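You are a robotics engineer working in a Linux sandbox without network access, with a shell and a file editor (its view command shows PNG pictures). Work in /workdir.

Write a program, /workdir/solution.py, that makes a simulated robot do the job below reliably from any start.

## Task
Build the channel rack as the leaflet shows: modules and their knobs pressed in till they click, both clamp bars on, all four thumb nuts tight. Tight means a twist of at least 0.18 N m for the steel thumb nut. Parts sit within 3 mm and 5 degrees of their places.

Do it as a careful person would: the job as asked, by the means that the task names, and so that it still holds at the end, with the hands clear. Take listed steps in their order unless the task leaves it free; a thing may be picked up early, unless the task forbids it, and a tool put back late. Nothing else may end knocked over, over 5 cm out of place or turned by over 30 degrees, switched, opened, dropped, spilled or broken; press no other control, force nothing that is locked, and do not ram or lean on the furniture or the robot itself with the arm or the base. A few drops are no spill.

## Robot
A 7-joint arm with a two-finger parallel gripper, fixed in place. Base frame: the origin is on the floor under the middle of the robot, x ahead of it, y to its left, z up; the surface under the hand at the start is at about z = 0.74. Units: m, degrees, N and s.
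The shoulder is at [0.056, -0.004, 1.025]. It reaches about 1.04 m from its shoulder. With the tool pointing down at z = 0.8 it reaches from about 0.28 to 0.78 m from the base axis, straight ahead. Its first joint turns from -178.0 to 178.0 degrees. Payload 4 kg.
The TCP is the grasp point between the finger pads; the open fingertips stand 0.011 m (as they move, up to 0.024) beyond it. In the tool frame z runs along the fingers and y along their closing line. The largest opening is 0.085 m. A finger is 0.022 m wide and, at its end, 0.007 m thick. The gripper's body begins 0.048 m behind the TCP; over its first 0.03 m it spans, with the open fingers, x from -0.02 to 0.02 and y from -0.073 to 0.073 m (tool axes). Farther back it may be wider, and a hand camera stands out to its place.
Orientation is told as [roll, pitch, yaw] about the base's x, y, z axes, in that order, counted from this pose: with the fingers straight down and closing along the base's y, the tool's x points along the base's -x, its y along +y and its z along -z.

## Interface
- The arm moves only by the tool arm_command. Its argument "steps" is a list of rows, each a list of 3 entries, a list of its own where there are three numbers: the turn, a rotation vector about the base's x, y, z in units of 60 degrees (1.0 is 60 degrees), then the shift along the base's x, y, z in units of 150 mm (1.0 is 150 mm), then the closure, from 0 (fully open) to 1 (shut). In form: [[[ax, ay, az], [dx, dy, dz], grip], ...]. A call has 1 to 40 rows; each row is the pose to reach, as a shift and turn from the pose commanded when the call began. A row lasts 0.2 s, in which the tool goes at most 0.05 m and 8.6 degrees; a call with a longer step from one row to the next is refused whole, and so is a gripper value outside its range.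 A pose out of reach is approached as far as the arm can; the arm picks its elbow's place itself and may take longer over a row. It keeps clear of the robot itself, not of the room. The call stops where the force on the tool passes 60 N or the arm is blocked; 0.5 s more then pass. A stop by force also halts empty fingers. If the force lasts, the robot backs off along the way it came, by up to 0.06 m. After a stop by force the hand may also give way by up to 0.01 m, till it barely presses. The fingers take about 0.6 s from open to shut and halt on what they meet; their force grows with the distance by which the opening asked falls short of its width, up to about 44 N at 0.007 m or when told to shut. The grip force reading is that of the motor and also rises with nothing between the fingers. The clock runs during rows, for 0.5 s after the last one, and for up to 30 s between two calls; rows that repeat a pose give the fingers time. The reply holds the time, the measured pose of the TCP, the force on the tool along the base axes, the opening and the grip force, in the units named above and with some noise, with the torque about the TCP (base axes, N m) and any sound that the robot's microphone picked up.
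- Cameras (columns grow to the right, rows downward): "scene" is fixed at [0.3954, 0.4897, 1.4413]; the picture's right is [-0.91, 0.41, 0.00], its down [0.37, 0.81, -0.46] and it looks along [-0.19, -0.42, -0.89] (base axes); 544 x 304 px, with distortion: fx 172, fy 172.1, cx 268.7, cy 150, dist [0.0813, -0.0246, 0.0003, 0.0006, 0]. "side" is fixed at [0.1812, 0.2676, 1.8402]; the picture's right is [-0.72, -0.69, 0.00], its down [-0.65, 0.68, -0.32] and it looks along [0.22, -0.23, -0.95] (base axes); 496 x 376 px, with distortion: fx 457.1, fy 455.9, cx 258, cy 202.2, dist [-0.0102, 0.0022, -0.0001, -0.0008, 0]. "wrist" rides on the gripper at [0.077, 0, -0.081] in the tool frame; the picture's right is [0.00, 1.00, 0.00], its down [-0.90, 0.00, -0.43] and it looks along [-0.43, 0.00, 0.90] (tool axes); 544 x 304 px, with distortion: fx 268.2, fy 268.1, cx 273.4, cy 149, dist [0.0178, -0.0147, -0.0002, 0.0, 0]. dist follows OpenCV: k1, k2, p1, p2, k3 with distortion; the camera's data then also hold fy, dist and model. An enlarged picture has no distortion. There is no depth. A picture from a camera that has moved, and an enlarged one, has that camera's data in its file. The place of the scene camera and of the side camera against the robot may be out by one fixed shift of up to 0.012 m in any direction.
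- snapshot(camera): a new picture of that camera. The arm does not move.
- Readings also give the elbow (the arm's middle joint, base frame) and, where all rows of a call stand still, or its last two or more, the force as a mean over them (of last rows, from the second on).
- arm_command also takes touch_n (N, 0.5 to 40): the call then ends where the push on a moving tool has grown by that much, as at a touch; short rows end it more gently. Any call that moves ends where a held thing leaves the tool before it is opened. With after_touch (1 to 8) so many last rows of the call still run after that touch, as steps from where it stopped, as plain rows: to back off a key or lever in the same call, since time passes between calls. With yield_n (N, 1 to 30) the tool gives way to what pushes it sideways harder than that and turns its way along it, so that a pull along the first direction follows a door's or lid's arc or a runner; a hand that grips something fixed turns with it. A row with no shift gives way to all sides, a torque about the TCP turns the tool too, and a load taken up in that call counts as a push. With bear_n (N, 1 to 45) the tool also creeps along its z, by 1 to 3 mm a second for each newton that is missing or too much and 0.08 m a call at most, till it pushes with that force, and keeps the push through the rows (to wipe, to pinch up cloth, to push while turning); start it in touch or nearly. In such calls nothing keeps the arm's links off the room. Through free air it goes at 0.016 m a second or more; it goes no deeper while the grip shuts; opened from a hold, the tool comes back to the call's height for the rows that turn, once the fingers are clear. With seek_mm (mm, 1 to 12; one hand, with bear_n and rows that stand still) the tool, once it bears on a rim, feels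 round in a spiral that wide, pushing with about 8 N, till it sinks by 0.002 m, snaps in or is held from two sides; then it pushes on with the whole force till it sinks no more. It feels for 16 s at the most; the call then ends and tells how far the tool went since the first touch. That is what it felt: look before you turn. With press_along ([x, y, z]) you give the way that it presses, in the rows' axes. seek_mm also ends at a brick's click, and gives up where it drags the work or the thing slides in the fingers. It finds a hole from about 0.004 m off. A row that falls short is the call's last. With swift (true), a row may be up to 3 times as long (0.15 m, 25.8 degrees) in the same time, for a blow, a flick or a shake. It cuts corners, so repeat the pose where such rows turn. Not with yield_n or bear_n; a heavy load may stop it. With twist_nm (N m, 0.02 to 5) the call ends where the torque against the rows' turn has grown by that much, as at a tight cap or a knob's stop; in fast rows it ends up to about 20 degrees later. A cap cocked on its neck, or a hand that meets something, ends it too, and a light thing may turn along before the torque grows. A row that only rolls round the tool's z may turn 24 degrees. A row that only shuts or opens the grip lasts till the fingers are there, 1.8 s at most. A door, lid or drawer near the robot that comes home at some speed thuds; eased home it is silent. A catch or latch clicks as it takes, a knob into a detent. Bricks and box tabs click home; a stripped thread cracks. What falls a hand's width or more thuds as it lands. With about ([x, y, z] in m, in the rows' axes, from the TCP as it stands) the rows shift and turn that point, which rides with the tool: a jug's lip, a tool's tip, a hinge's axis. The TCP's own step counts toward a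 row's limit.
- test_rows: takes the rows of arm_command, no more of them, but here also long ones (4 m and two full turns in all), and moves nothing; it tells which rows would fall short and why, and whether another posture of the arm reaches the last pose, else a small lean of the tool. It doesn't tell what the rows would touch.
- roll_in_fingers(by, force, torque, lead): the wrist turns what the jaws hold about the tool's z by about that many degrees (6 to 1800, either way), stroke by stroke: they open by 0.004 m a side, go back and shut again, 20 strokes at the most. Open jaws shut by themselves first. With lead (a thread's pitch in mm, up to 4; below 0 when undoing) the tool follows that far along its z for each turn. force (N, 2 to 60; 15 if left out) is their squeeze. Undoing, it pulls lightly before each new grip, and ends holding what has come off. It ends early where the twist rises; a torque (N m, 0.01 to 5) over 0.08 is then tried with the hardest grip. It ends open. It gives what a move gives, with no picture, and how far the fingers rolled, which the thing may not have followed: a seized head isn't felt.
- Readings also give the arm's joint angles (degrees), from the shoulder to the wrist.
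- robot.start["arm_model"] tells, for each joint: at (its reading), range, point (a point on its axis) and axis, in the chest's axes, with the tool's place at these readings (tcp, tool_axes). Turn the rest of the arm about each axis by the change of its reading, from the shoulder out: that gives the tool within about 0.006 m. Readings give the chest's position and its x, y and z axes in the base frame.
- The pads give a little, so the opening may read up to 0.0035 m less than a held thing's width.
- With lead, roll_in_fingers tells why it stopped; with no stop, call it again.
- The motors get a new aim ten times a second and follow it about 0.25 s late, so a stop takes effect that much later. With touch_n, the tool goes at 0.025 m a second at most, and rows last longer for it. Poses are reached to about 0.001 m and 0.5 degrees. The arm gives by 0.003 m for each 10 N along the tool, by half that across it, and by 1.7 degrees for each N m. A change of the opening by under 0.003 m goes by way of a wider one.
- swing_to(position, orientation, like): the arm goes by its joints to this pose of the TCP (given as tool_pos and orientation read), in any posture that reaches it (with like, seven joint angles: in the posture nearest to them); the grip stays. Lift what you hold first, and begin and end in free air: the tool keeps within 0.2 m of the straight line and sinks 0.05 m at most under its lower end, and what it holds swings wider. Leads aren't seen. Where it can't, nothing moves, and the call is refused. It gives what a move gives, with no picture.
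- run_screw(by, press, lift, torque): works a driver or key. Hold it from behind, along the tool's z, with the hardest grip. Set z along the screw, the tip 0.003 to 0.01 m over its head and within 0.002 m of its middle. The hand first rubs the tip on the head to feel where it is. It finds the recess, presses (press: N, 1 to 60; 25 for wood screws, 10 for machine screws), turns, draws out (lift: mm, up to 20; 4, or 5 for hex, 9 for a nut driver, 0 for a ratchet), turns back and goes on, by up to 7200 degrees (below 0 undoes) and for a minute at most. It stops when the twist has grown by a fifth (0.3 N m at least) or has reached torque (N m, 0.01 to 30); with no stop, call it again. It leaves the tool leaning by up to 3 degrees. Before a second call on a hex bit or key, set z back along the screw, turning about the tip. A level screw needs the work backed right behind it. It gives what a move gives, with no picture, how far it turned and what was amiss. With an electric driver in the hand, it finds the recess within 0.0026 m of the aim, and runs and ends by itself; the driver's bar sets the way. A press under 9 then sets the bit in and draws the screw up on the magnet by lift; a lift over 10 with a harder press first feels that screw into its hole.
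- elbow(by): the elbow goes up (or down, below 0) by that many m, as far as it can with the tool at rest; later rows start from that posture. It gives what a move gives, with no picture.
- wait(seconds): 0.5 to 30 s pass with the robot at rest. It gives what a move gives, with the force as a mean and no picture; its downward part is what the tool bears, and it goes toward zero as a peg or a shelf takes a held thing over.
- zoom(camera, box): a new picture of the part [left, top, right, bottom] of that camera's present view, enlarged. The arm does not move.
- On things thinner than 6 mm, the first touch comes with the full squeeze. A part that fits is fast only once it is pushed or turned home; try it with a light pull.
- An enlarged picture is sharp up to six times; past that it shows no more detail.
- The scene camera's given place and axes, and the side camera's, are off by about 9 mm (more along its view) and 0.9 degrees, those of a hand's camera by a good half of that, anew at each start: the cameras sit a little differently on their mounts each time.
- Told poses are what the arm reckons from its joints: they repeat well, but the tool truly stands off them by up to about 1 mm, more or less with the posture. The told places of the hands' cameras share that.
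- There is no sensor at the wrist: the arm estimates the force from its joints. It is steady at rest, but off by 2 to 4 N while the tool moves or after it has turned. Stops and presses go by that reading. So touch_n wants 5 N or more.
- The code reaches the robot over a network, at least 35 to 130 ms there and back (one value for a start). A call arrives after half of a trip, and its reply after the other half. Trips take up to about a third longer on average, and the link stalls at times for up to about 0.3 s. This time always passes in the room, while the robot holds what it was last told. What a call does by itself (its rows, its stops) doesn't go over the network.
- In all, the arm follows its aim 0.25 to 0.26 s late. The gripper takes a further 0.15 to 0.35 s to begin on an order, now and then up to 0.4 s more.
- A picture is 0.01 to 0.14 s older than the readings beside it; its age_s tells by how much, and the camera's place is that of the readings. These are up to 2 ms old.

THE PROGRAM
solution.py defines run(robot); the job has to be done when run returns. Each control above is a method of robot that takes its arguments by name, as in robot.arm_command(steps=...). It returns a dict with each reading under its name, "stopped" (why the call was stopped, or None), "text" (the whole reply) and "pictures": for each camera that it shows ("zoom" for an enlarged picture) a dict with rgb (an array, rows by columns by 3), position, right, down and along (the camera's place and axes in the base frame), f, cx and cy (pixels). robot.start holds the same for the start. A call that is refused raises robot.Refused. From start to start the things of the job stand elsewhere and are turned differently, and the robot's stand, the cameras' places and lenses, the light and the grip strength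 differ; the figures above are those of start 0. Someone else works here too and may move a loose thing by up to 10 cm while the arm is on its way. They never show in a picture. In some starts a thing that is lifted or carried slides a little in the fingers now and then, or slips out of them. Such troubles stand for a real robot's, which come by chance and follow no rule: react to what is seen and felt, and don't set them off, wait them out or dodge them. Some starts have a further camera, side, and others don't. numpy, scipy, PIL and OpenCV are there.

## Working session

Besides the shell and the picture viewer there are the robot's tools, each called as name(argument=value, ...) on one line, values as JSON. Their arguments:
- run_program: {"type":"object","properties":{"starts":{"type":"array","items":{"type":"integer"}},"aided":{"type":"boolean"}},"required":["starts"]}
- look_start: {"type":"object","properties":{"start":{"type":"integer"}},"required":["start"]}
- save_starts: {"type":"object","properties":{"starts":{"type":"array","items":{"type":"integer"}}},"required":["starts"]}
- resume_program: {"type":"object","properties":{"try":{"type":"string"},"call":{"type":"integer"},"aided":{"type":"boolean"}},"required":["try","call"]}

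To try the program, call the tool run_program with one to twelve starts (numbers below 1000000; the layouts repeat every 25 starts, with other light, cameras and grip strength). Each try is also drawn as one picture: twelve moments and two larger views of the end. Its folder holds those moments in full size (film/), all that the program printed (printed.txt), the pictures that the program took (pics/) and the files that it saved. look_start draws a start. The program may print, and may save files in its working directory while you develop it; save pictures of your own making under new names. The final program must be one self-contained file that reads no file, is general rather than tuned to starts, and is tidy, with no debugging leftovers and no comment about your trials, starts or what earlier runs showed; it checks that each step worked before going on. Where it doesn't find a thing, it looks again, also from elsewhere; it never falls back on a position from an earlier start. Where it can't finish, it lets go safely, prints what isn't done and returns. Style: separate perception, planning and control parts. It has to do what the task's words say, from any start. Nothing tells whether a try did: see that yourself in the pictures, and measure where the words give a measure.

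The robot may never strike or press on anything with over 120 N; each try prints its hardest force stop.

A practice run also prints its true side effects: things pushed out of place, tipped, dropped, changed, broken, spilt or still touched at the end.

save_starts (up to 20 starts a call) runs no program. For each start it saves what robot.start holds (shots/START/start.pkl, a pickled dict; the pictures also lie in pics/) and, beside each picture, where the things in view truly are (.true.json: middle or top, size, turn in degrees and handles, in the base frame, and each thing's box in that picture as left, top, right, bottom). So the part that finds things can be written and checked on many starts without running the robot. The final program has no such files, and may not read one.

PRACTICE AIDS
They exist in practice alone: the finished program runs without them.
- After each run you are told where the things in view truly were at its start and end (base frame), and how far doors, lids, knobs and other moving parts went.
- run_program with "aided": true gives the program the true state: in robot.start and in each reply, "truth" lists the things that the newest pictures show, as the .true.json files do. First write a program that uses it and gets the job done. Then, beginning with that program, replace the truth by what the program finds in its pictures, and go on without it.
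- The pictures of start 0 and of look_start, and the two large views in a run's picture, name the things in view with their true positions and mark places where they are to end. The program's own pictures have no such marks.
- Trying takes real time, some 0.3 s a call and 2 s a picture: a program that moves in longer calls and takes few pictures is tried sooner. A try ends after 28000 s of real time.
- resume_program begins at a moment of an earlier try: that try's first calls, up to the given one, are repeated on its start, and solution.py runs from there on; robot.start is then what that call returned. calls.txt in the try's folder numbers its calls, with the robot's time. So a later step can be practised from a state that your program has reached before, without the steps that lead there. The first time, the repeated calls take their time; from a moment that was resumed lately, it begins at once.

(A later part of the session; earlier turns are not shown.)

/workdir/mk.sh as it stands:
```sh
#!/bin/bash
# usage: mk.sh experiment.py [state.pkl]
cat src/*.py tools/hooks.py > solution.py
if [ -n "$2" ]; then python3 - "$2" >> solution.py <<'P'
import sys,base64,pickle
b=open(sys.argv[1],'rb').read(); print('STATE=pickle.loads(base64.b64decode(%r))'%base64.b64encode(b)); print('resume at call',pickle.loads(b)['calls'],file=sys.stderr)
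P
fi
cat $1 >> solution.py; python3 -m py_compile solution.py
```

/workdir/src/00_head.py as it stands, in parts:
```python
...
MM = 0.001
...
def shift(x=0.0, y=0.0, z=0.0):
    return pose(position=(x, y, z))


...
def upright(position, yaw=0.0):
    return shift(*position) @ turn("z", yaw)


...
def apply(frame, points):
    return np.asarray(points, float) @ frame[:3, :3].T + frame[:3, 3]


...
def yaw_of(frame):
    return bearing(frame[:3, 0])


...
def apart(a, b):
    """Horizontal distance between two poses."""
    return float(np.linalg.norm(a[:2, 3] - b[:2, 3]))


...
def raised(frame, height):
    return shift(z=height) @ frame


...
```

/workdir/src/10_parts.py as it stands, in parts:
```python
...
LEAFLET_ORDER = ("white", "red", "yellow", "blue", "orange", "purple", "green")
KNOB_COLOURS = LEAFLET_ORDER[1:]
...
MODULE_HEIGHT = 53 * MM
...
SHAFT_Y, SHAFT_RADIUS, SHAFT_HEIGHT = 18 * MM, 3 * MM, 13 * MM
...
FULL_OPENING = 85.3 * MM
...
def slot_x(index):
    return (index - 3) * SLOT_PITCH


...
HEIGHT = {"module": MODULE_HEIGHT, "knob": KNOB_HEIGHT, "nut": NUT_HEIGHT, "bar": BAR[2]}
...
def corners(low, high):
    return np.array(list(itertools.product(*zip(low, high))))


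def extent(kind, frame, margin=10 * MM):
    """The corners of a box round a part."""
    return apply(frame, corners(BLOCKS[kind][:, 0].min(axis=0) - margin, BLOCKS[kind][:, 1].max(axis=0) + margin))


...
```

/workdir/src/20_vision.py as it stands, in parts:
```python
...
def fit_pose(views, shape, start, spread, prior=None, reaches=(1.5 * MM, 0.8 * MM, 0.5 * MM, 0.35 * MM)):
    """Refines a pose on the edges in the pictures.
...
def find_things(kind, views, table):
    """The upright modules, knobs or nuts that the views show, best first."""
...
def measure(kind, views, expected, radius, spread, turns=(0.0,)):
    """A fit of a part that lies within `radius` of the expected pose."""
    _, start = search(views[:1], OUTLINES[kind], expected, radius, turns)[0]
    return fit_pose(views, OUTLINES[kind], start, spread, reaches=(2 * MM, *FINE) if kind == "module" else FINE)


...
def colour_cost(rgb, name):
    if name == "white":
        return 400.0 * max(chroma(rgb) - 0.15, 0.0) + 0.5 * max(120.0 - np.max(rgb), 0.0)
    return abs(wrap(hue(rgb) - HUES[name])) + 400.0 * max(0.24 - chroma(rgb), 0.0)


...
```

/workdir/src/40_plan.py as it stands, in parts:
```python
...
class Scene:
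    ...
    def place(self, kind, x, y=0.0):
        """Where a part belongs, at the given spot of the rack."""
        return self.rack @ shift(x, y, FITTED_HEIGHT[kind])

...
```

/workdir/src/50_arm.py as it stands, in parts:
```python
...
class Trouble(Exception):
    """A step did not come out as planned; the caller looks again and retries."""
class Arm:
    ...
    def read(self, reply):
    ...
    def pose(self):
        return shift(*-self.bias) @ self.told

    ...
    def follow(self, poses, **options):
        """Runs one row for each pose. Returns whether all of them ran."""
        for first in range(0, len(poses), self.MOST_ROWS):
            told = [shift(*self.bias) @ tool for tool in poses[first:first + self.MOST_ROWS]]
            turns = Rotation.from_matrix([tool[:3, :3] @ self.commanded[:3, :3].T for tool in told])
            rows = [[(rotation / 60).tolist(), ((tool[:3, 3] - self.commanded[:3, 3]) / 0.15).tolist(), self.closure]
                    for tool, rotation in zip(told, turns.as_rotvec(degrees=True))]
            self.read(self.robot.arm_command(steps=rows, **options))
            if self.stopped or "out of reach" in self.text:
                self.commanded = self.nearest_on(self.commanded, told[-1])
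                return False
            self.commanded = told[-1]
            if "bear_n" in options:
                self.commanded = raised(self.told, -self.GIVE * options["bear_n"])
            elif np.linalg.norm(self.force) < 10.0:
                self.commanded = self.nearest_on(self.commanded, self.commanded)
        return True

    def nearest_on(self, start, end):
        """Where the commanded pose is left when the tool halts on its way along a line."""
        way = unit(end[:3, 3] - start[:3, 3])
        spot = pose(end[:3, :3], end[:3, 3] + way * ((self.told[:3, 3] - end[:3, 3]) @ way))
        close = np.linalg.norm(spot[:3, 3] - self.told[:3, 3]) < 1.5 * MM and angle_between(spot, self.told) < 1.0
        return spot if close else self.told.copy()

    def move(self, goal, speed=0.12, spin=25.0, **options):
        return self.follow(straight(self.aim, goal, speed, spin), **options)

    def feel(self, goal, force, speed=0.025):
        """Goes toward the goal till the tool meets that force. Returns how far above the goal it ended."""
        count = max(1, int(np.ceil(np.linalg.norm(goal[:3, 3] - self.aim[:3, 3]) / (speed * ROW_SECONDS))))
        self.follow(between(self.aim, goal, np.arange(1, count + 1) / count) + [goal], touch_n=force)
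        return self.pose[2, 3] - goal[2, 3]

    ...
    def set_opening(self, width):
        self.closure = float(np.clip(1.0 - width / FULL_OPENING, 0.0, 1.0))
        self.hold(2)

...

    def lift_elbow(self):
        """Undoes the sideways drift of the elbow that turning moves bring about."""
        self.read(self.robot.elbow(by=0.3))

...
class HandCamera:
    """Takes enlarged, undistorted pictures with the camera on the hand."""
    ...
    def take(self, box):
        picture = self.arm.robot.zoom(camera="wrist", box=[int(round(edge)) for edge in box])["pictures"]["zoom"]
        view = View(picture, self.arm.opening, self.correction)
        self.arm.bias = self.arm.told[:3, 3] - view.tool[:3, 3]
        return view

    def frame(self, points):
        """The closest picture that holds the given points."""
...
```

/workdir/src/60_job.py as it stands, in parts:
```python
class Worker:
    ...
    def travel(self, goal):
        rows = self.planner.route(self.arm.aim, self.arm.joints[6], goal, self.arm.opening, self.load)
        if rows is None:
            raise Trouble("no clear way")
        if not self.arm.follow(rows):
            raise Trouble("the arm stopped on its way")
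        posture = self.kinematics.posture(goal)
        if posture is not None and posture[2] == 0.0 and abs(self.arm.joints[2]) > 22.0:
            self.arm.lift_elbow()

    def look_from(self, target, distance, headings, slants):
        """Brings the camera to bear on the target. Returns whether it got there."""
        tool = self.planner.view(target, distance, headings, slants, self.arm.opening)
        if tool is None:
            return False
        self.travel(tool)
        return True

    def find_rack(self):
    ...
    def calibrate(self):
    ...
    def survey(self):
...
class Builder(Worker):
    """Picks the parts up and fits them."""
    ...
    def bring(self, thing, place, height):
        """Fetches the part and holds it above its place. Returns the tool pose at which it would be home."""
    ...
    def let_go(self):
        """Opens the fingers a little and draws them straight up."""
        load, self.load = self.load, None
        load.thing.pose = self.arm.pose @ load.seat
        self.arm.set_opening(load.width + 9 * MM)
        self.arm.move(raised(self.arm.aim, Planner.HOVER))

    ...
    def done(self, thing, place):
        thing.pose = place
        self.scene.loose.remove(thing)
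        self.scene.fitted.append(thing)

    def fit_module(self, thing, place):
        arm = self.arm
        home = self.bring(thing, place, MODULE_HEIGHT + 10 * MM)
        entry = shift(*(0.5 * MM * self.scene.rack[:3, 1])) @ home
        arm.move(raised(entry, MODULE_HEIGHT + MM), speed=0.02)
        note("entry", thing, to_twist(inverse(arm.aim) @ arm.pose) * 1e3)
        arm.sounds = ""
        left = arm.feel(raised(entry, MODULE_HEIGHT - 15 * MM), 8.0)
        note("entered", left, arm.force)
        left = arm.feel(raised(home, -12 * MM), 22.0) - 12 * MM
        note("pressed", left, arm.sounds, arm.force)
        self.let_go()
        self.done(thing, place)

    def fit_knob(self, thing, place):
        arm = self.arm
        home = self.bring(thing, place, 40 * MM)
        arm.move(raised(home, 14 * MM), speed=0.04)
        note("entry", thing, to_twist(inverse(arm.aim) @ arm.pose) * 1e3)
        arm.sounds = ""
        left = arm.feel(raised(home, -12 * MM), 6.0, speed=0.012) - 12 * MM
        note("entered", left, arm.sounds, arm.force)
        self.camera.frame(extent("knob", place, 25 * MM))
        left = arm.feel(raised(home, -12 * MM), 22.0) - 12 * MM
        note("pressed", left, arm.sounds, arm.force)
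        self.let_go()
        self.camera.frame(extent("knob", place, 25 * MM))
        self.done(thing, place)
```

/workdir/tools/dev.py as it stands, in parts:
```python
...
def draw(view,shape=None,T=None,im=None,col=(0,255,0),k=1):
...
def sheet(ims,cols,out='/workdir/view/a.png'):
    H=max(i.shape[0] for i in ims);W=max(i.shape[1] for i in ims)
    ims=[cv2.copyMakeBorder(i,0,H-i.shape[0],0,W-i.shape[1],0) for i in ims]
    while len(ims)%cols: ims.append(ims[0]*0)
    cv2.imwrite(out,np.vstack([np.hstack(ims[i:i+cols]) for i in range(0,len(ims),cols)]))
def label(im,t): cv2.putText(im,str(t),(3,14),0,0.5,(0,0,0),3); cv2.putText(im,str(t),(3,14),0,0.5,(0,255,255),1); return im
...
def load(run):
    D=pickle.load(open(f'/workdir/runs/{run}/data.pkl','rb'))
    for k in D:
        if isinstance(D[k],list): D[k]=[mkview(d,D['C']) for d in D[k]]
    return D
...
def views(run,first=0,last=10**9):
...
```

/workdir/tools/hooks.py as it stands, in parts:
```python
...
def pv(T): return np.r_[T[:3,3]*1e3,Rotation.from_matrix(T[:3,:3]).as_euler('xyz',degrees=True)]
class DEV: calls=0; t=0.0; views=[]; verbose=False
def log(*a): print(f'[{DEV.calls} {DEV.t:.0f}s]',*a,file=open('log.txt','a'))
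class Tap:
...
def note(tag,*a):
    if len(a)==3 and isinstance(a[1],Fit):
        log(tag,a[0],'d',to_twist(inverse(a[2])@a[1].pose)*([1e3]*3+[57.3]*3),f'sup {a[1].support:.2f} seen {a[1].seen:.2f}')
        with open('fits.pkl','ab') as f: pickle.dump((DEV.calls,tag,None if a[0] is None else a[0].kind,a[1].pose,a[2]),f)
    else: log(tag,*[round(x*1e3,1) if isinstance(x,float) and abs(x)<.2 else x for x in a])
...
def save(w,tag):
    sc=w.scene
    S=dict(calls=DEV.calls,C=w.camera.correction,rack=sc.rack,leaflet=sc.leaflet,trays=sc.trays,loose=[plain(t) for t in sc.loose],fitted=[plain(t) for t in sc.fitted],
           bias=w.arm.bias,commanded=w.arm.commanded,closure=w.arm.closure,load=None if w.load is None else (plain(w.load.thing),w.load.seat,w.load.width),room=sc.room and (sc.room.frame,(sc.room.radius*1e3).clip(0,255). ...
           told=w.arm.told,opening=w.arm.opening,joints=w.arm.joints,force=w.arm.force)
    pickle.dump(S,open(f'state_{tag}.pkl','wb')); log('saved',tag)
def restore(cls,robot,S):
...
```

View /workdir/view/a.png

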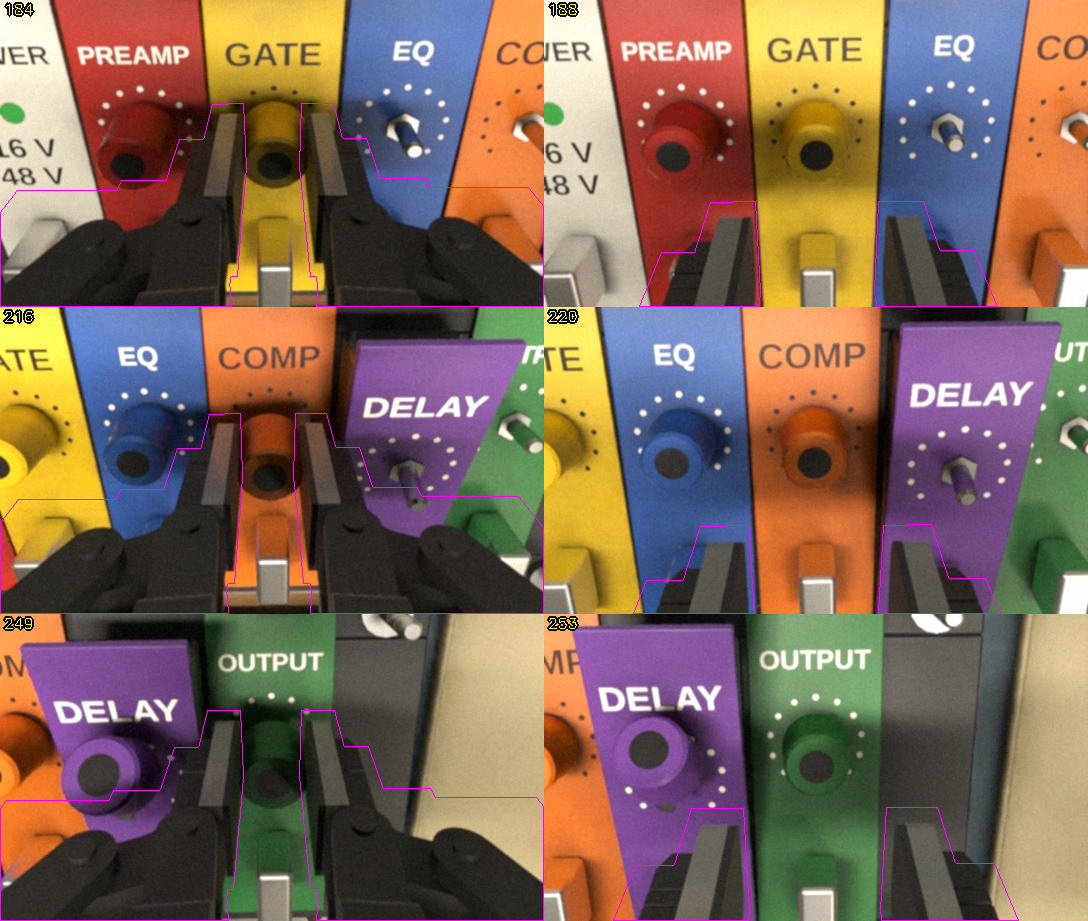

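```bash
cd /workdir; python3 - <<'E'
import re
s=open('src/50_arm.py').read()
s=s.replace('''            if "bear_n" in options:
                self.commanded = raised(self.told, -self.GIVE * options["bear_n"])
            elif np.linalg.norm(self.force) < 10.0:
                self.commanded = self.nearest_on(self.commanded, self.commanded)
        return True
''','''            if "bear_n" in options:
                self.commanded = raised(self.told, -self.GIVE * options["bear_n"])
        return True

    def settle(self):
        """In free air: takes the measured pose for the commanded one if the two have come apart."""
        self.commanded = self.nearest_on(self.commanded, self.commanded)
''')
s=s.replace('''    def lift_elbow(self):''','''    def roll(self, degrees, **options):
        """Turns what is between the fingers about the tool's axis, stroke by stroke."""
        self.read(self.robot.roll_in_fingers(by=degrees, **options))
        self.commanded = self.told.copy()
        self.closure = float(np.clip(1.0 - self.opening / FULL_OPENING, 0.0, 1.0))

    def lift_elbow(self):''')
open('src/50_arm.py','w').write(s)

s=open('src/60_job.py').read()
s=s.replace('''            raise Trouble("the arm stopped on its way")
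        posture''','''            raise Trouble("the arm stopped on its way")
        self.arm.settle()
        posture''')
a=s.index('    def fit_module(self'); 
s=s[:a]+'''    def fit_module(self, thing, place):
        arm = self.arm
        home = self.bring(thing, place, MODULE_HEIGHT + 10 * MM)

        def spot(x, y, z):
            return shift(*self.scene.rack[:3, :3] @ (x, y, z) * MM) @ home

        arm.move(spot(0, 0.5, 54), speed=0.02)
        arm.sounds = ""
        left = arm.feel(spot(0, 0.5, 38), 8.0)
        note("entered", left, arm.force)
        if left > 5 * MM:
            raise Trouble("it does not enter its slot")
        for x, y in ((0, 1.5), (0, 3), (0.8, 2), (-0.8, 2), (0, 0), (0, -1.5)):
            arm.feel(spot(x, y, 20), 10.0)
            left = arm.feel(spot(x, y, 4), 8.0)
            note("inner", x, y, left, arm.force)
            if left < 3.5 * MM:
                break
        left = arm.feel(spot(0, 0.5, -8), 15.0) - 8 * MM
        note("pressed", left, arm.sounds, arm.force)
        self.let_go()
        view = self.camera.frame(extent("module", place))
        note("seated", thing, measure("module", [view], place, 3 * MM, (2, 2, 0.3, 0.2, 0.2, 1)), place)
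        self.done(thing, place)

    def fit_knob(self, thing, place):
        arm = self.arm
        home = self.bring(thing, place, 40 * MM)
        arm.move(raised(home, 14 * MM), speed=0.04)
        arm.sounds = ""
        left = arm.feel(raised(home, -12 * MM), 6.0, speed=0.012) - 12 * MM
        note("entered", left, arm.sounds, arm.force)
        if "snap" not in arm.sounds:
            self.camera.frame(extent("knob", place, 25 * MM))
            left = arm.feel(raised(home, -8 * MM), 15.0) - 8 * MM
            note("pressed", left, arm.sounds, arm.force)
        self.let_go()
        self.done(thing, place)

    def refind(self, thing):
        scene = self.scene
        azimuth = self.kinematics.azimuth(thing.pose[:3, 3])
        self.arm.closure = 0.0
        spot = np.r_[thing.pose[:2, 3], scene.table + HEIGHT[thing.kind]]
        for distance, turns in ((0.3, (0, 30, -30)), (0.4, (60, -60, 0))):
            if not self.look_from(spot, distance, azimuth + np.array(turns), (0, 10, -10, 20, 30, 40)):
                continue
            view = self.camera.take(HandCamera.WHOLE)
            others = [other for other in scene.loose + scene.fitted if other is not thing and other.kind == thing.kind]
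            found = [new for new in find_things(thing.kind, [view], scene.table)
                     if all(apart(new.pose, other.pose) > 12 * MM for other in others)
                     and (not thing.colour or colour_cost(new.rgb, thing.colour) < 25)]
            note("refind", thing, [(pv(new.pose), new.rgb) for new in found])
            if found:
                thing.pose = min(found, key=lambda new: apart(new.pose, thing.pose)).pose
                return
        raise Trouble("lost")
'''
open('src/60_job.py','w').write(s)
E
cat > exp5.py <<'E'


def run(robot):
  try:
    w=Builder(Tap(robot)); w.find_rack(); w.calibrate(); w.survey(); sc=w.scene
    log(len(sc.loose),len(sc.trays),DEV.t); save(w,'survey')
    for kind,names,fit,y in (('module',LEAFLET_ORDER,w.fit_module,0),('knob',KNOB_COLOURS,w.fit_knob,SHAFT_Y)):
        for c in names:
            th=[t for t in sc.loose if t.kind==kind and t.colour==c][0]
            for k in range(3):
                try:
                    fit(th,sc.place(kind,slot_x(LEAFLET_ORDER.index(c)),y)); save(w,c+kind); break
                except Trouble as e:
                    log('TROUBLE',th,e,w.arm.stopped,w.arm.opening); print(th,e)
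                    if w.load:
                        if w.arm.opening>w.load.width-4*MM: raise
                        old=th.pose; th.pose=w.arm.pose@w.load.seat; log('LOST at',pv(th.pose),'from',pv(old)); w.load=None
                        w.camera.take(w.camera.WHOLE)
                        th.pose=upright((*th.pose[:2,3],old[2,3]),yaw_of(th.pose))
                    else:
                        w.arm.set_opening(min(w.arm.opening+10*MM,FULL_OPENING))
                    w.arm.move(raised(w.arm.aim,0.04))
                    w.refind(th)
            else: raise Trouble('3 times')
  except Exception as e:
    log(traceback.format_exc()); print(repr(e)); w.camera.take(w.camera.WHOLE); save(w,'fail')
E
./mk.sh exp5.py
```

```text
(no output)
```

run_program(starts=[0,1,4,18,6,9,11,19])

```text
start 0: the program ran to its end; ended at 164 s after 86 calls; force stops 0; side effects: mr preamp is still touched; picture: runs/018_start0/film.png
truly, at the start (base frame, m): rack case middle [0.483, -0.044, 0.785], turned -91.0 degrees; clamp bar middle [0.319, -0.05, 0.761], turned -90.0 degrees; clamp bar middle [0.369, -0.05, 0.761], turned -90.0 degrees; white power module middle [0.501, -0.333, 0.781], turned -14.0 degrees; red preamp module middle [0.378, 0.207, 0.781], turned -90.0 degrees; yellow gate module middle [0.54, 0.28, 0.781], turned -90.0 degrees; blue equaliser module middle [0.516, 0.449, 0.777], turned 88.0 degrees; orange compressor module middle [0.662, 0.207, 0.78], turned 96.0 degrees; purple delay module middle [0.617, 0.103, 0.777], turned 179.0 degrees; green output module middle [0.378, 0.332, 0.781], turned 127.0 degrees; red knob middle [0.45, -0.484, 0.753], turned -99.0 degrees; yellow knob middle [0.267, -0.332, 0.749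], turned 17.0 degrees; blue knob middle [0.397, -0.551, 0.749], turned 27.0 degrees; orange knob middle [0.488, -0.556, 0.749], turned 32.0 degrees; purple knob middle [0.303, -0.541, 0.749], turned -107.0 degrees; green knob middle [0.686, -0.319, 0.749], turned -1.0 degrees
truly, at the end (base frame, m): rack case middle [0.483, -0.044, 0.785], turned -91.0 degrees; clamp bar middle [0.319, -0.05, 0.761], turned -90.0 degrees; clamp bar middle [0.369, -0.05, 0.761], turned -90.0 degrees; white power module middle [0.486, 0.082, 0.792], turned -91.0 degrees; red preamp module middle [0.483, 0.04, 0.835], turned -91.0 degrees; yellow gate module middle [0.54, 0.28, 0.781], turned -90.0 degrees; blue equaliser module middle [0.516, 0.449, 0.777], turned 88.0 degrees; orange compressor module middle [0.662, 0.207, 0.78], turned 96.0 degrees; purple delay module middle [0.617, 0.103, 0.777], turned 179.0 degrees; green output module middle [0.378, 0.332, 0.781], turned 127.0 degrees; red knob middle [0.45, -0.484, 0.753], turned -99.0 degrees; yellow knob middle [0.267, -0.332, 0.749], turned 17.0 degrees; blue knob middle [0.397, -0.551, 0.749], turned 27.0 degrees; orange knob middle [0.488, -0.556, 0.749], turned 32.0 degrees; purple knob middle [0.303, -0.541, 0.749], turned -107.0 degrees; green knob middle [0.686, -0.319, 0.749], turned -1.0 degrees
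red module it does not enter its slot
Trouble('it does not enter its slot')

start 1: the program ran to its end; ended at 235 s after 122 calls; force stops 0; side effects: mr gate is still touched; picture: runs/018_start1/film.png
truly, at the start (base frame, m): rack case middle [0.459, -0.395, 0.785], turned -138.0 degrees; clamp bar middle [0.334, -0.26, 0.761], turned -136.0 degrees; clamp bar middle [0.369, -0.296, 0.761], turned -136.0 degrees; white power module middle [0.289, -0.673, 0.781], turned -37.0 degrees; red preamp module middle [0.518, -0.099, 0.781], turned 48.0 degrees; yellow gate module middle [0.755, -0.147, 0.781], turned 61.0 degrees; blue equaliser module middle [0.657, -0.024, 0.781], turned -135.0 degrees; orange compressor module middle [0.62, -0.204, 0.781], turned 27.0 degrees; purple delay module middle [0.844, -0.046, 0.777], turned -121.0 degrees; green output module middle [0.605, -0.076, 0.781], turned -135.0 degrees; red knob middle [0.412, -0.806, 0.749], turned -141.0 degrees; yellow knob middle [0.399, -0.614, 0.749], turned 22.0 degrees; blue knob middle [0.165, -0.588, 0.753], turned 133.0 degrees; orange knob middle [0.199, -0.316, 0.749], turned -34.0 degrees; purple knob middle [0.159, -0.415, 0.753], turned 94.0 degrees; green knob middle [0.179, -0.444, 0.753], turned 110.0 degrees
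truly, at the end (base frame, m): rack case middle [0.459, -0.395, 0.785], turned -138.0 degrees; clamp bar middle [0.334, -0.26, 0.761], turned -136.0 degrees; clamp bar middle [0.369, -0.296, 0.761], turned -136.0 degrees; white power module middle [0.552, -0.31, 0.806], turned -138.0 degrees; red preamp module middle [0.521, -0.338, 0.806], turned -138.0 degrees; yellow gate module middle [0.489, -0.365, 0.85], turned -138.0 degrees; blue equaliser module middle [0.657, -0.024, 0.781], turned -135.0 degrees; orange compressor module middle [0.62, -0.204, 0.781], turned 27.0 degrees; purple delay module middle [0.844, -0.046, 0.777], turned -121.0 degrees; green output module middle [0.605, -0.076, 0.781], turned -135.0 degrees; red knob middle [0.412, -0.806, 0.749], turned -141.0 degrees; yellow knob middle [0.399, -0.614, 0.749], turned 22.0 degrees; blue knob middle [0.165, -0.588, 0.753], turned 133.0 degrees; orange knob middle [0.199, -0.316, 0.749], turned -34.0 degrees; purple knob middle [0.159, -0.415, 0.753], turned 94.0 degrees; green knob middle [0.179, -0.444, 0.753], turned 110.0 degrees
yellow module the arm stopped on its way
yellow module it has shifted in the fingers
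Trouble('it has shifted in the fingers')

start 4: the program ran to its end; ended at 224 s after 126 calls; force stops 0; side effects: mr equaliser is still touched; picture: runs/018_start4/film.png
truly, at the start (base frame, m): rack case middle [0.442, -0.379, 0.785], turned -135.0 degrees; clamp bar middle [0.332, -0.261, 0.761], turned -135.0 degrees; clamp bar middle [0.367, -0.296, 0.761], turned -135.0 degrees; white power module middle [0.138, -0.779, 0.777], turned 47.0 degrees; red preamp module middle [0.552, -0.114, 0.781], turned -137.0 degrees; yellow gate module middle [0.716, -0.183, 0.781], turned -137.0 degrees; blue equaliser module middle [0.751, 0.032, 0.777], turned -13.0 degrees; orange compressor module middle [0.663, -0.232, 0.781], turned -137.0 degrees; purple delay module middle [0.769, -0.133, 0.781], turned -137.0 degrees; green output module middle [0.606, -0.064, 0.781], turned -137.0 degrees; red knob middle [0.188, -0.53, 0.753], turned -89.0 degrees; yellow knob middle [0.527, -0.466, 0.749], turned -46.0 degrees; blue knob middle [0.135, -0.404, 0.749], turned 148.0 degrees; orange knob middle [0.316, -0.61, 0.753], turned 121.0 degrees; purple knob middle [0.244, -0.63, 0.753], turned 84.0 degrees; green knob middle [0.246, -0.542, 0.753], turned 28.0 degrees
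truly, at the end (base frame, m): rack case middle [0.442, -0.379, 0.785], turned -135.0 degrees; clamp bar middle [0.332, -0.261, 0.761], turned -135.0 degrees; clamp bar middle [0.367, -0.296, 0.761], turned -135.0 degrees; white power module middle [0.532, -0.29, 0.792], turned -135.0 degrees; red preamp module middle [0.502, -0.319, 0.806], turned -135.0 degrees; yellow gate module middle [0.472, -0.349, 0.792], turned -135.0 degrees; blue equaliser module middle [0.441, -0.377, 0.835], turned -136.0 degrees; orange compressor module middle [0.663, -0.232, 0.781], turned -137.0 degrees; purple delay module middle [0.769, -0.133, 0.781], turned -137.0 degrees; green output module middle [0.606, -0.064, 0.781], turned -137.0 degrees; red knob middle [0.188, -0.53, 0.753], turned -89.0 degrees; yellow knob middle [0.527, -0.466, 0.749], turned -46.0 degrees; blue knob middle [0.135, -0.404, 0.749], turned 148.0 degrees; orange knob middle [0.316, -0.61, 0.753], turned 121.0 degrees; purple knob middle [0.244, -0.63, 0.753], turned 84.0 degrees; green knob middle [0.246, -0.542, 0.753], turned 28.0 degrees
blue module it does not enter its slot
Trouble('it does not enter its slot')

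start 18: the program ran to its end; ended at 325 s after 196 calls; force stops 0; side effects: mr delay is still touched; picture: runs/018_start18/film.png
truly, at the start (base frame, m): rack case middle [0.591, -0.008, 0.785], turned -88.0 degrees; clamp bar middle [0.424, 0.001, 0.761], turned -89.0 degrees; clamp bar middle [0.474, 0.002, 0.761], turned -89.0 degrees; white power module middle [0.758, -0.435, 0.777], turned 3.0 degrees; red preamp module middle [0.478, 0.257, 0.781], turned -90.0 degrees; yellow gate module middle [0.64, 0.273, 0.781], turned -2.0 degrees; blue equaliser module middle [0.478, 0.403, 0.781], turned -90.0 degrees; orange compressor module middle [0.614, 0.526, 0.777], turned 60.0 degrees; purple delay module middle [0.64, 0.403, 0.781], turned -90.0 degrees; green output module middle [0.478, 0.33, 0.781], turned -90.0 degrees; red knob middle [0.481, -0.476, 0.749], turned 27.0 degrees; yellow knob middle [0.368, -0.114, 0.749], turned 60.0 degrees; blue knob middle [0.752, -0.335, 0.749], turned 162.0 degrees; orange knob middle [0.617, -0.36, 0.753], turned 29.0 degrees; purple knob middle [0.564, -0.236, 0.753], turned -56.0 degrees; green knob middle [0.485, -0.226, 0.753], turned 42.0 degrees
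truly, at the end (base frame, m): rack case middle [0.591, -0.008, 0.785], turned -88.0 degrees; clamp bar middle [0.424, 0.001, 0.761], turned -89.0 degrees; clamp bar middle [0.474, 0.002, 0.761], turned -89.0 degrees; white power module middle [0.587, 0.118, 0.792], turned -88.0 degrees; red preamp module middle [0.588, 0.076, 0.806], turned -88.0 degrees; yellow gate module middle [0.59, 0.035, 0.806], turned -88.0 degrees; blue equaliser module middle [0.591, -0.008, 0.806], turned -88.0 degrees; orange compressor module middle [0.592, -0.05, 0.792], turned -88.0 degrees; purple delay module middle [0.594, -0.093, 0.856], turned -89.0 degrees; green output module middle [0.478, 0.33, 0.781], turned -90.0 degrees; red knob middle [0.481, -0.476, 0.749], turned 27.0 degrees; yellow knob middle [0.368, -0.114, 0.749], turned 60.0 degrees; blue knob middle [0.752, -0.335, 0.749], turned 162.0 degrees; orange knob middle [0.617, -0.36, 0.753], turned 29.0 degrees; purple knob middle [0.564, -0.236, 0.753], turned -56.0 degrees; green knob middle [0.485, -0.226, 0.753], turned 42.0 degrees
purple module the rack is not where it was seen
Trouble('the rack is not where it was seen')

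start 6: the program ran to its end; ended at 90 s after 41 calls; force stops 0; side effects: none; picture: runs/018_start6/film.png
truly, at the start (base frame, m): rack case middle [0.443, 0.105, 0.785], turned -86.0 degrees; clamp bar middle [0.269, 0.1, 0.761], turned -90.0 degrees; clamp bar middle [0.319, 0.1, 0.761], turned -90.0 degrees; white power module middle [0.322, -0.411, 0.777], turned -111.0 degrees; red preamp module middle [0.314, 0.369, 0.781], turned 49.0 degrees; yellow gate module middle [0.508, 0.441, 0.781], turned -68.0 degrees; blue equaliser module middle [0.342, 0.479, 0.781], turned 84.0 degrees; orange compressor module middle [0.5, 0.356, 0.781], turned -89.0 degrees; purple delay module middle [0.494, 0.523, 0.781], turned -90.0 degrees; green output module middle [0.34, 0.618, 0.777], turned -61.0 degrees; red knob middle [0.257, -0.188, 0.753], turned -169.0 degrees; yellow knob middle [0.297, -0.223, 0.753], turned 139.0 degrees; blue knob middle [0.575, -0.377, 0.749], turned -102.0 degrees; orange knob middle [0.387, -0.178, 0.753], turned 72.0 degrees; purple knob middle [0.394, -0.304, 0.753], turned 88.0 degrees; green knob middle [0.332, -0.316, 0.753], turned 162.0 degrees
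truly, at the end (base frame, m): rack case middle [0.443, 0.105, 0.785], turned -86.0 degrees; clamp bar middle [0.269, 0.1, 0.761], turned -90.0 degrees; clamp bar middle [0.319, 0.1, 0.761], turned -90.0 degrees; white power module middle [0.322, -0.411, 0.777], turned -111.0 degrees; red preamp module middle [0.314, 0.369, 0.781], turned 49.0 degrees; yellow gate module middle [0.508, 0.441, 0.781], turned -68.0 degrees; blue equaliser module middle [0.342, 0.479, 0.781], turned 84.0 degrees; orange compressor module middle [0.5, 0.356, 0.781], turned -89.0 degrees; purple delay module middle [0.494, 0.523, 0.781], turned -90.0 degrees; green output module middle [0.34, 0.618, 0.777], turned -61.0 degrees; red knob middle [0.257, -0.188, 0.753], turned -169.0 degrees; yellow knob middle [0.297, -0.223, 0.753], turned 139.0 degrees; blue knob middle [0.575, -0.377, 0.749], turned -102.0 degrees; orange knob middle [0.387, -0.178, 0.753], turned 72.0 degrees; purple knob middle [0.394, -0.304, 0.753], turned 88.0 degrees; green knob middle [0.332, -0.316, 0.753], turned 162.0 degrees
Trouble('the arm stopped on its way')

start 9: the program ran to its end; ended at 270 s after 167 calls; force stops 0; side effects: mr delay is still touched; picture: runs/018_start9/film.png
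truly, at the start (base frame, m): rack case middle [0.349, -0.428, 0.785], turned -136.0 degrees; clamp bar middle [0.221, -0.305, 0.761], turned -135.0 degrees; clamp bar middle [0.257, -0.34, 0.761], turned -135.0 degrees; white power module middle [0.152, -0.585, 0.781], turned -119.0 degrees; red preamp module middle [0.449, -0.156, 0.781], turned -135.0 degrees; yellow gate module middle [0.615, -0.219, 0.781], turned -135.0 degrees; blue equaliser module middle [0.551, -0.084, 0.781], turned -179.0 degrees; orange compressor module middle [0.564, -0.271, 0.781], turned -135.0 degrees; purple delay module middle [0.667, -0.168, 0.781], turned -135.0 degrees; green output module middle [0.695, -0.083, 0.777], turned 49.0 degrees; red knob middle [0.065, -0.379, 0.749], turned -21.0 degrees; yellow knob middle [0.39, -0.552, 0.749], turned -168.0 degrees; blue knob middle [0.189, -0.785, 0.749], turned -70.0 degrees; orange knob middle [0.106, -0.345, 0.749], turned -94.0 degrees; purple knob middle [0.032, -0.587, 0.753], turned 148.0 degrees; green knob middle [0.181, -0.871, 0.749], turned -153.0 degrees
truly, at the end (base frame, m): rack case middle [0.349, -0.428, 0.785], turned -136.0 degrees; clamp bar middle [0.221, -0.305, 0.761], turned -135.0 degrees; clamp bar middle [0.257, -0.34, 0.761], turned -135.0 degrees; white power module middle [0.44, -0.341, 0.792], turned -136.0 degrees; red preamp module middle [0.409, -0.37, 0.792], turned -136.0 degrees; yellow gate module middle [0.379, -0.399, 0.792], turned -136.0 degrees; blue equaliser module middle [0.349, -0.428, 0.806], turned -136.0 degrees; orange compressor module middle [0.318, -0.457, 0.806], turned -136.0 degrees; purple delay module middle [0.288, -0.487, 0.855], turned -136.0 degrees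; green output module middle [0.695, -0.083, 0.777], turned 49.0 degrees; red knob middle [0.065, -0.379, 0.749], turned -21.0 degrees; yellow knob middle [0.39, -0.552, 0.749], turned -168.0 degrees; blue knob middle [0.189, -0.785, 0.749], turned -70.0 degrees; orange knob middle [0.106, -0.345, 0.749], turned -94.0 degrees; purple knob middle [0.032, -0.587, 0.753], turned 148.0 degrees; green knob middle [0.181, -0.871, 0.749], turned -153.0 degrees
purple module the rack is not where it was seen
Trouble('the rack is not where it was seen')

start 11: the program ran to its end; ended at 326 s after 188 calls; force stops 0; side effects: mr output is still touched; picture: runs/018_start11/film.png
truly, at the start (base frame, m): rack case middle [0.514, -0.104, 0.785], turned -96.0 degrees; clamp bar middle [0.334, -0.107, 0.761], turned -91.0 degrees; clamp bar middle [0.384, -0.108, 0.761], turned -91.0 degrees; white power module middle [0.54, -0.36, 0.781], turned -90.0 degrees; red preamp module middle [0.378, 0.157, 0.781], turned -90.0 degrees; yellow gate module middle [0.584, 0.253, 0.781], turned -119.0 degrees; blue equaliser module middle [0.547, 0.413, 0.777], turned 83.0 degrees; orange compressor module middle [0.54, 0.157, 0.781], turned -90.0 degrees; purple delay module middle [0.346, 0.406, 0.777], turned 60.0 degrees; green output module middle [0.395, 0.278, 0.781], turned -64.0 degrees; red knob middle [0.658, -0.329, 0.749], turned -48.0 degrees; yellow knob middle [0.444, -0.365, 0.753], turned -11.0 degrees; blue knob middle [0.273, -0.182, 0.749], turned 140.0 degrees; orange knob middle [0.332, -0.421, 0.753], turned -118.0 degrees; purple knob middle [0.32, -0.592, 0.749], turned 126.0 degrees; green knob middle [0.432, -0.528, 0.753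], turned -87.0 degrees
truly, at the end (base frame, m): rack case middle [0.514, -0.104, 0.785], turned -96.0 degrees; clamp bar middle [0.334, -0.107, 0.761], turned -91.0 degrees; clamp bar middle [0.384, -0.108, 0.761], turned -91.0 degrees; white power module middle [0.527, 0.021, 0.792], turned -96.0 degrees; red preamp module middle [0.522, -0.021, 0.792], turned -96.0 degrees; yellow gate module middle [0.51, -0.146, 0.806], turned -96.0 degrees; blue equaliser module middle [0.514, -0.105, 0.806], turned -96.0 degrees; orange compressor module middle [0.518, -0.062, 0.806], turned -96.0 degrees; purple delay module middle [0.505, -0.188, 0.806], turned -96.0 degrees; green output module middle [0.501, -0.23, 0.854], turned -96.0 degrees; red knob middle [0.658, -0.329, 0.749], turned -48.0 degrees; yellow knob middle [0.444, -0.365, 0.753], turned -11.0 degrees; blue knob middle [0.273, -0.182, 0.749], turned 140.0 degrees; orange knob middle [0.332, -0.421, 0.753], turned -118.0 degrees; purple knob middle [0.32, -0.592, 0.749], turned 126.0 degrees; green knob middle [0.432, -0.528, 0.753], turned -87.0 degrees
green module the rack is not where it was seen
Trouble('the rack is not where it was seen')

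start 19: the program ran to its end; ended at 82 s after 40 calls; force stops 0; side effects: none; picture: runs/018_start19/film.png
truly, at the start (base frame, m): rack case middle [0.44, 0.214, 0.785], turned -87.0 degrees; clamp bar middle [0.269, 0.2, 0.761], turned -90.0 degrees; clamp bar middle [0.319, 0.2, 0.761], turned -90.0 degrees; white power module middle [0.616, -0.098, 0.779], turned 61.0 degrees; red preamp module middle [0.328, 0.457, 0.781], turned -90.0 degrees; yellow gate module middle [0.441, 0.723, 0.777], turned 125.0 degrees; blue equaliser module middle [0.291, 0.693, 0.777], turned 92.0 degrees; orange compressor module middle [0.469, 0.506, 0.781], turned 143.0 degrees; purple delay module middle [0.49, 0.603, 0.781], turned -90.0 degrees; green output module middle [0.328, 0.53, 0.781], turned -90.0 degrees; red knob middle [0.407, -0.297, 0.749], turned 26.0 degrees; yellow knob middle [0.355, -0.295, 0.749], turned 29.0 degrees; blue knob middle [0.455, -0.031, 0.753], turned -123.0 degrees; orange knob middle [0.513, -0.227, 0.753], turned -45.0 degrees; purple knob middle [0.406, -0.124, 0.753], turned -177.0 degrees; green knob middle [0.357, -0.132, 0.753], turned 82.0 degrees
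truly, at the end (base frame, m): rack case middle [0.44, 0.214, 0.785], turned -87.0 degrees; clamp bar middle [0.269, 0.2, 0.761], turned -90.0 degrees; clamp bar middle [0.319, 0.2, 0.761], turned -90.0 degrees; white power module middle [0.616, -0.098, 0.779], turned 61.0 degrees; red preamp module middle [0.328, 0.457, 0.781], turned -90.0 degrees; yellow gate module middle [0.441, 0.723, 0.777], turned 125.0 degrees; blue equaliser module middle [0.291, 0.693, 0.777], turned 92.0 degrees; orange compressor module middle [0.469, 0.506, 0.781], turned 143.0 degrees; purple delay module middle [0.49, 0.603, 0.781], turned -90.0 degrees; green output module middle [0.328, 0.53, 0.781], turned -90.0 degrees; red knob middle [0.407, -0.297, 0.749], turned 26.0 degrees; yellow knob middle [0.355, -0.295, 0.749], turned 29.0 degrees; blue knob middle [0.455, -0.031, 0.753], turned -123.0 degrees; orange knob middle [0.513, -0.227, 0.753], turned -45.0 degrees; purple knob middle [0.406, -0.124, 0.753], turned -177.0 degrees; green knob middle [0.357, -0.132, 0.753], turned 82.0 degrees
Trouble('the arm stopped on its way')
```

```bash
cd /workdir; cat > tools/lg.sh <<'E'
#!/bin/bash
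# compact log
grep -v -E 'saved|File|\^\^|~~|^    ' runs/$1/log.txt | sed -e 's/stopped in row \([0-9]*\): the force on the tool changed[^|]*|/touch \1|/' -e 's/arm_command/cmd/' -e 's/  */ /g' | cut -c1-${2:-190}
E
chmod +x tools/lg.sh; tools/lg.sh 018_start18 | grep -v -E "close look|cmd" | head -70; for s in 6 19; do tools/lg.sh 018_start$s 330| tail -4; done
```

```text
[52 87s] 19 2 86.9
[57 106s] gripped white module [ -9.6 -33.89 28.58 -179.93 -35.3 0.02] 23.9 34.999999999999964
[62 121s] in hand white module d [ 0.41 -1.68 -0.3 0.86 0.15 0.32] sup 0.90 seen 0.62
[63 121s] rack None d [-0.06 -0.2 0.02 0.04 0.02 -0.02] sup 0.89 seen 0.37
[65 124s] entered 0.1 [ 0.5 1.2 -2.2]
[67 127s] inner 0 1.5 23.5 [-1. -0.3 -1.4]
[69 129s] inner 0 3 23.7 [-1.1 -0.7 -2.8]
[71 132s] inner 0.8 2 22.6 [-1.9 1. 0.1]
[73 134s] inner -0.8 2 22.6 [-0.9 0. -0.1]
[75 136s] inner 0 0 21.6 [-2.2 -0.7 0.1]
[77 138s] inner 0 -1.5 20.4 [-1.7 -0.2 -0.6]
[78 140s] pressed 2.4 snap [-4. -0.7 -2.6]
[81 143s] seated white module d [-0.19 -0. 0.06 -0.04 0.04 -0.08] sup 0.89 seen 0.69
[86 153s] gripped red module [ 34.68 0.76 27.29 180. -0.3 90.16] 12.0 0.0
[89 159s] in hand red module d [-0.5 0.82 -0.08 -0.48 -0. 0.34] sup 0.98 seen 0.47
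[90 159s] rack None d [-0.21 -0.04 0.19 0.04 0.04 0.07] sup 0.85 seen 0.46
[92 162s] entered -0.4 [-0.4 0. -1.3]
[94 165s] inner 0 1.5 7.1 [ 0.9 0.8 -2.7]
[96 168s] inner 0 3 14.7 [-1.2 0.1 0.3]
[98 170s] inner 0.8 2 12.8 [-1. -0.2 0.3]
[100 172s] inner -0.8 2 12.6 [-0.9 1.9 0.2]
[102 175s] inner 0 0 8.8 [-2.7 -1.6 -1. ]
[104 177s] inner 0 -1.5 6.4 [-1.8 -0.3 -1.7]
[105 179s] pressed 8.5 [-3.3 0. 0.6]
[108 182s] seated red module d [-1.96 -3.05 0.11 -0.04 0.08 1.63] sup 0.44 seen 0.88
[114 193s] gripped yellow module [ 33.93 0.42 27.99 179.8 0.1 89.98] 12.0 0.0
[117 202s] in hand yellow module d [-0.19 -1.27 0.47 -0.11 0. 0. ] sup 0.98 seen 0.48
[118 202s] rack None d [-0.41 -0.21 0.22 0.06 -0.01 0.09] sup 0.75 seen 0.53
[120 205s] entered 0.3 [-0.1 1.6 -2. ]
[122 208s] inner 0 1.5 6.3 [ 0.5 -0.5 -2.8]
[124 211s] inner 0 3 15.3 [-0.6 1. -0.2]
[126 213s] inner 0.8 2 13.0 [-2. -0.6 -0.7]
[128 215s] inner -0.8 2 13.1 [-2.6 -1.3 0.6]
[130 217s] inner 0 0 10.0 [-3.5 -0.1 1.5]
[132 220s] inner 0 -1.5 7.9 [-1.6 0.1 0.8]
[133 221s] pressed 9.3 [-3.7 0.4 0.5]
[136 225s] seated yellow module d [-2.15 -3.1 0.13 -0.06 0.08 1.74] sup 0.54 seen 0.88
[141 234s] gripped blue module [ 34.36 -0.12 27.61 -179.7 0.2 90.06] 12.0 0.0
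[144 242s] in hand blue module d [0.33 0.18 0.53 0.25 0.01 0.27] sup 0.97 seen 0.48
[145 242s] rack None d [-0.1 -0.21 0.11 0. -0.02 0.01] sup 0.77 seen 0.54
[147 245s] entered 0.2 [ 0.1 -0.1 -2.3]
[149 248s] inner 0 1.5 3.7 [-11.3 0.1 7.4]
[151 251s] inner 0 3 13.7 [-0.6 -0.1 0. ]
[153 253s] inner 0.8 2 11.3 [-2.7 0.9 0.6]
[155 255s] inner -0.8 2 11.9 [ 0.7 0.9 -2. ]
[157 258s] inner 0 0 6.6 [ 0.7 -1.4 -1.8]
[159 261s] inner 0 -1.5 4.8 [-0.5 1.6 -0.8]
[160 262s] pressed 8.0 [-2.3 -1.8 -1.6]
[163 265s] seated blue module d [-1.91 -2.85 0.07 -0.02 0.04 1.66] sup 0.45 seen 0.88
[168 277s] gripped orange module [ -5.13 -33.91 28.21 179.84 -15.4 0.23] 23.9 14.99999999999997
[173 290s] in hand orange module d [ 0.22 -0.27 -0.06 0.25 -0.05 0.13] sup 0.60 seen 0.71
[174 290s] rack None d [ 0.06 -0.42 0.26 0.07 -0.08 -0.02] sup 0.97 seen 0.30
[176 294s] entered -0.9 [ 0.8 2.3 -1.6]
[178 296s] inner 0 1.5 19.8 [-1.9 0.5 -0.1]
[180 298s] inner 0 3 20.0 [ 1. 0.6 -1.9]
[182 301s] inner 0.8 2 -0.9 [-2.6 1.4 -1.9]
[183 303s] pressed 0.6 snap [-1.1 1.9 -2. ]
[186 306s] seated orange module d [-0.47 -0.45 0.11 0.17 -0.02 -0.02] sup 0.71 seen 0.93
[191 315s] gripped purple module [ 33.21 -0.34 29.09 179.9 -0. 89.85] 12.0 0.0
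[194 325s] in hand purple module d [ 0.44 -1.49 0.49 0.58 0. -0. ] sup 0.82 seen 0.48
[195 325s] rack None d [-0.04 -0.17 0.1 -0.04 -0.13 -0.03] sup 0.57 seen 0.36
[195 325s] TROUBLE purple module the rack is not where it was seen None 0.012
[195 325s] Traceback (most recent call last):
<run_path>.Trouble: the rack is not where it was seen

[40 90s] cmd 34 {} pos [ 8. -48.2 997.9] F [-0.5, 1.1, -1.2] M [-0.2, -0.08, -0.27] w 0.0853 | None | out of reach, approached as far as the arm can: row 21 (row 21: the arm would meet the robot's body; short by 0.009 m and 5.0 degrees)
[40 90s] Traceback (most recent call last):
<run_path>.Trouble: the arm stopped on its way

[39 82s] cmd 20 {} pos [ 8. 272.5 1010.7] F [0.8, 5.5, -5.9] M [-0.01, -0.82, -0.49] w 0.0853 | None | out of reach, approached as far as the arm can: row 14 (row 14: the arm would meet the robot's body; short by 0.006 m and 1.0 degrees)
[39 82s] Traceback (most recent call last):
<run_path>.Trouble: the arm stopped on its way
```

```bash
cd /workdir; cat > exp6.py <<'E'


def run(robot):
  try:
    w=restore(Builder,Tap(robot),STATE); sc=w.scene; arm=w.arm
    for t in sc.fitted: t.pose=raised(t.pose,14*MM)
    V=[]
    for h,s in ((0,0),(0,30),(0,-25),(60,35),(-60,35),(90,-30),(-90,-30)):
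        if w.look_from(apply(sc.rack,(-0.04,0,0)),0.24,[sc.back+h],[s]):
            V.append(w.camera.frame(apply(sc.rack,corners((-0.15,-0.075,0),(0.06,0.075,0.03)))))
    for i in range(4):
        p=sc.place('module',slot_x(i)); 
        f=fit_pose(V,whole_module_outline,raised(p,14*MM*(i>0)),(5,5,5,5,5,5),reaches=(3*MM,2*MM,1.2*MM,.7*MM,.5*MM,.3*MM)); note('mod',sc.fitted[i],f,p)
    for h,s,y in ((0,0,.03),(0,25,.03),(0,-20,-.03),(0,0,-.03),(60,10,.03),(0,40,.04)):
        if w.look_from(apply(sc.rack,(0.084,y,-0.03)),0.22,[sc.back+h],[s]):
            w.camera.frame(apply(sc.rack,corners((0.03,-0.055,-0.05),(0.14,0.055,0.0))))
    th=[t for t in sc.loose if t.colour=='purple' and t.kind=='module'][0]
    for h,s in ((0,50),(0,45),(180,-40),(180,50)):
        if w.look_from(apply(th.pose,(0,0,-0.03)),0.26,[yaw_of(th.pose)+180+h],[s]):
            w.camera.frame(extent('module',th.pose))
  except Exception as e:
    log(traceback.format_exc()); print(repr(e))
E
./mk.sh exp6.py runs/018_start18/state_bluemodule.pkl
```

```text
resume at call 163
```

resume_program(try="018_start18", call=163)

```text
start 18: the program ran to its end; ended at 292 s after 11 calls; force stops 0; side effects: none; picture: runs/019_start18/film.png
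truly, at the start (base frame, m): rack case middle [0.591, -0.008, 0.785], turned -88.0 degrees; clamp bar middle [0.424, 0.001, 0.761], turned -89.0 degrees; clamp bar middle [0.474, 0.002, 0.761], turned -89.0 degrees; white power module middle [0.758, -0.435, 0.777], turned 3.0 degrees; red preamp module middle [0.478, 0.257, 0.781], turned -90.0 degrees; yellow gate module middle [0.64, 0.273, 0.781], turned -2.0 degrees; blue equaliser module middle [0.478, 0.403, 0.781], turned -90.0 degrees; orange compressor module middle [0.614, 0.526, 0.777], turned 60.0 degrees; purple delay module middle [0.64, 0.403, 0.781], turned -90.0 degrees; green output module middle [0.478, 0.33, 0.781], turned -90.0 degrees; red knob middle [0.481, -0.476, 0.749], turned 27.0 degrees; yellow knob middle [0.368, -0.114, 0.749], turned 60.0 degrees; blue knob middle [0.752, -0.335, 0.749], turned 162.0 degrees; orange knob middle [0.617, -0.36, 0.753], turned 29.0 degrees; purple knob middle [0.564, -0.236, 0.753], turned -56.0 degrees; green knob middle [0.485, -0.226, 0.753], turned 42.0 degrees
truly, at the end (base frame, m): rack case middle [0.591, -0.008, 0.785], turned -88.0 degrees; clamp bar middle [0.424, 0.001, 0.761], turned -89.0 degrees; clamp bar middle [0.474, 0.002, 0.761], turned -89.0 degrees; white power module middle [0.587, 0.118, 0.792], turned -88.0 degrees; red preamp module middle [0.588, 0.076, 0.806], turned -88.0 degrees; yellow gate module middle [0.59, 0.035, 0.806], turned -88.0 degrees; blue equaliser module middle [0.591, -0.008, 0.806], turned -88.0 degrees; orange compressor module middle [0.614, 0.526, 0.777], turned 60.0 degrees; purple delay module middle [0.64, 0.403, 0.781], turned -90.0 degrees; green output module middle [0.478, 0.33, 0.781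], turned -90.0 degrees; red knob middle [0.481, -0.476, 0.749], turned 27.0 degrees; yellow knob middle [0.368, -0.114, 0.749], turned 60.0 degrees; blue knob middle [0.752, -0.335, 0.749], turned 162.0 degrees; orange knob middle [0.617, -0.36, 0.753], turned 29.0 degrees; purple knob middle [0.564, -0.236, 0.753], turned -56.0 degrees; green knob middle [0.485, -0.226, 0.753], turned 42.0 degrees
Trouble('the arm stopped on its way')
```

```bash
cd /workdir; tools/lg.sh 019_start18; cat > /tmp/a.py <<'E'
exec(open('/workdir/tools/dev.py').read())
V=views('019_start18')
print([v.call for v in V])
ims=[label(draw(v),v.call) for v in V[-9:]]
sheet(ims,3)
E
python3 /tmp/a.py
```

```text
[174 292s] cmd 35 {} pos [574.6 77.1 935.9] F [-0.3, -1.7, -1.5] M [0.22, -0.16, 0.02] w 0.0213 | None | out of reach, approached as far as the arm can: row 24 (row 24: joint 6, 7 at its end
[174 292s] Traceback (most recent call last):
<run_path>.Trouble: the arm stopped on its way

[165, 167, 170, 173]
```

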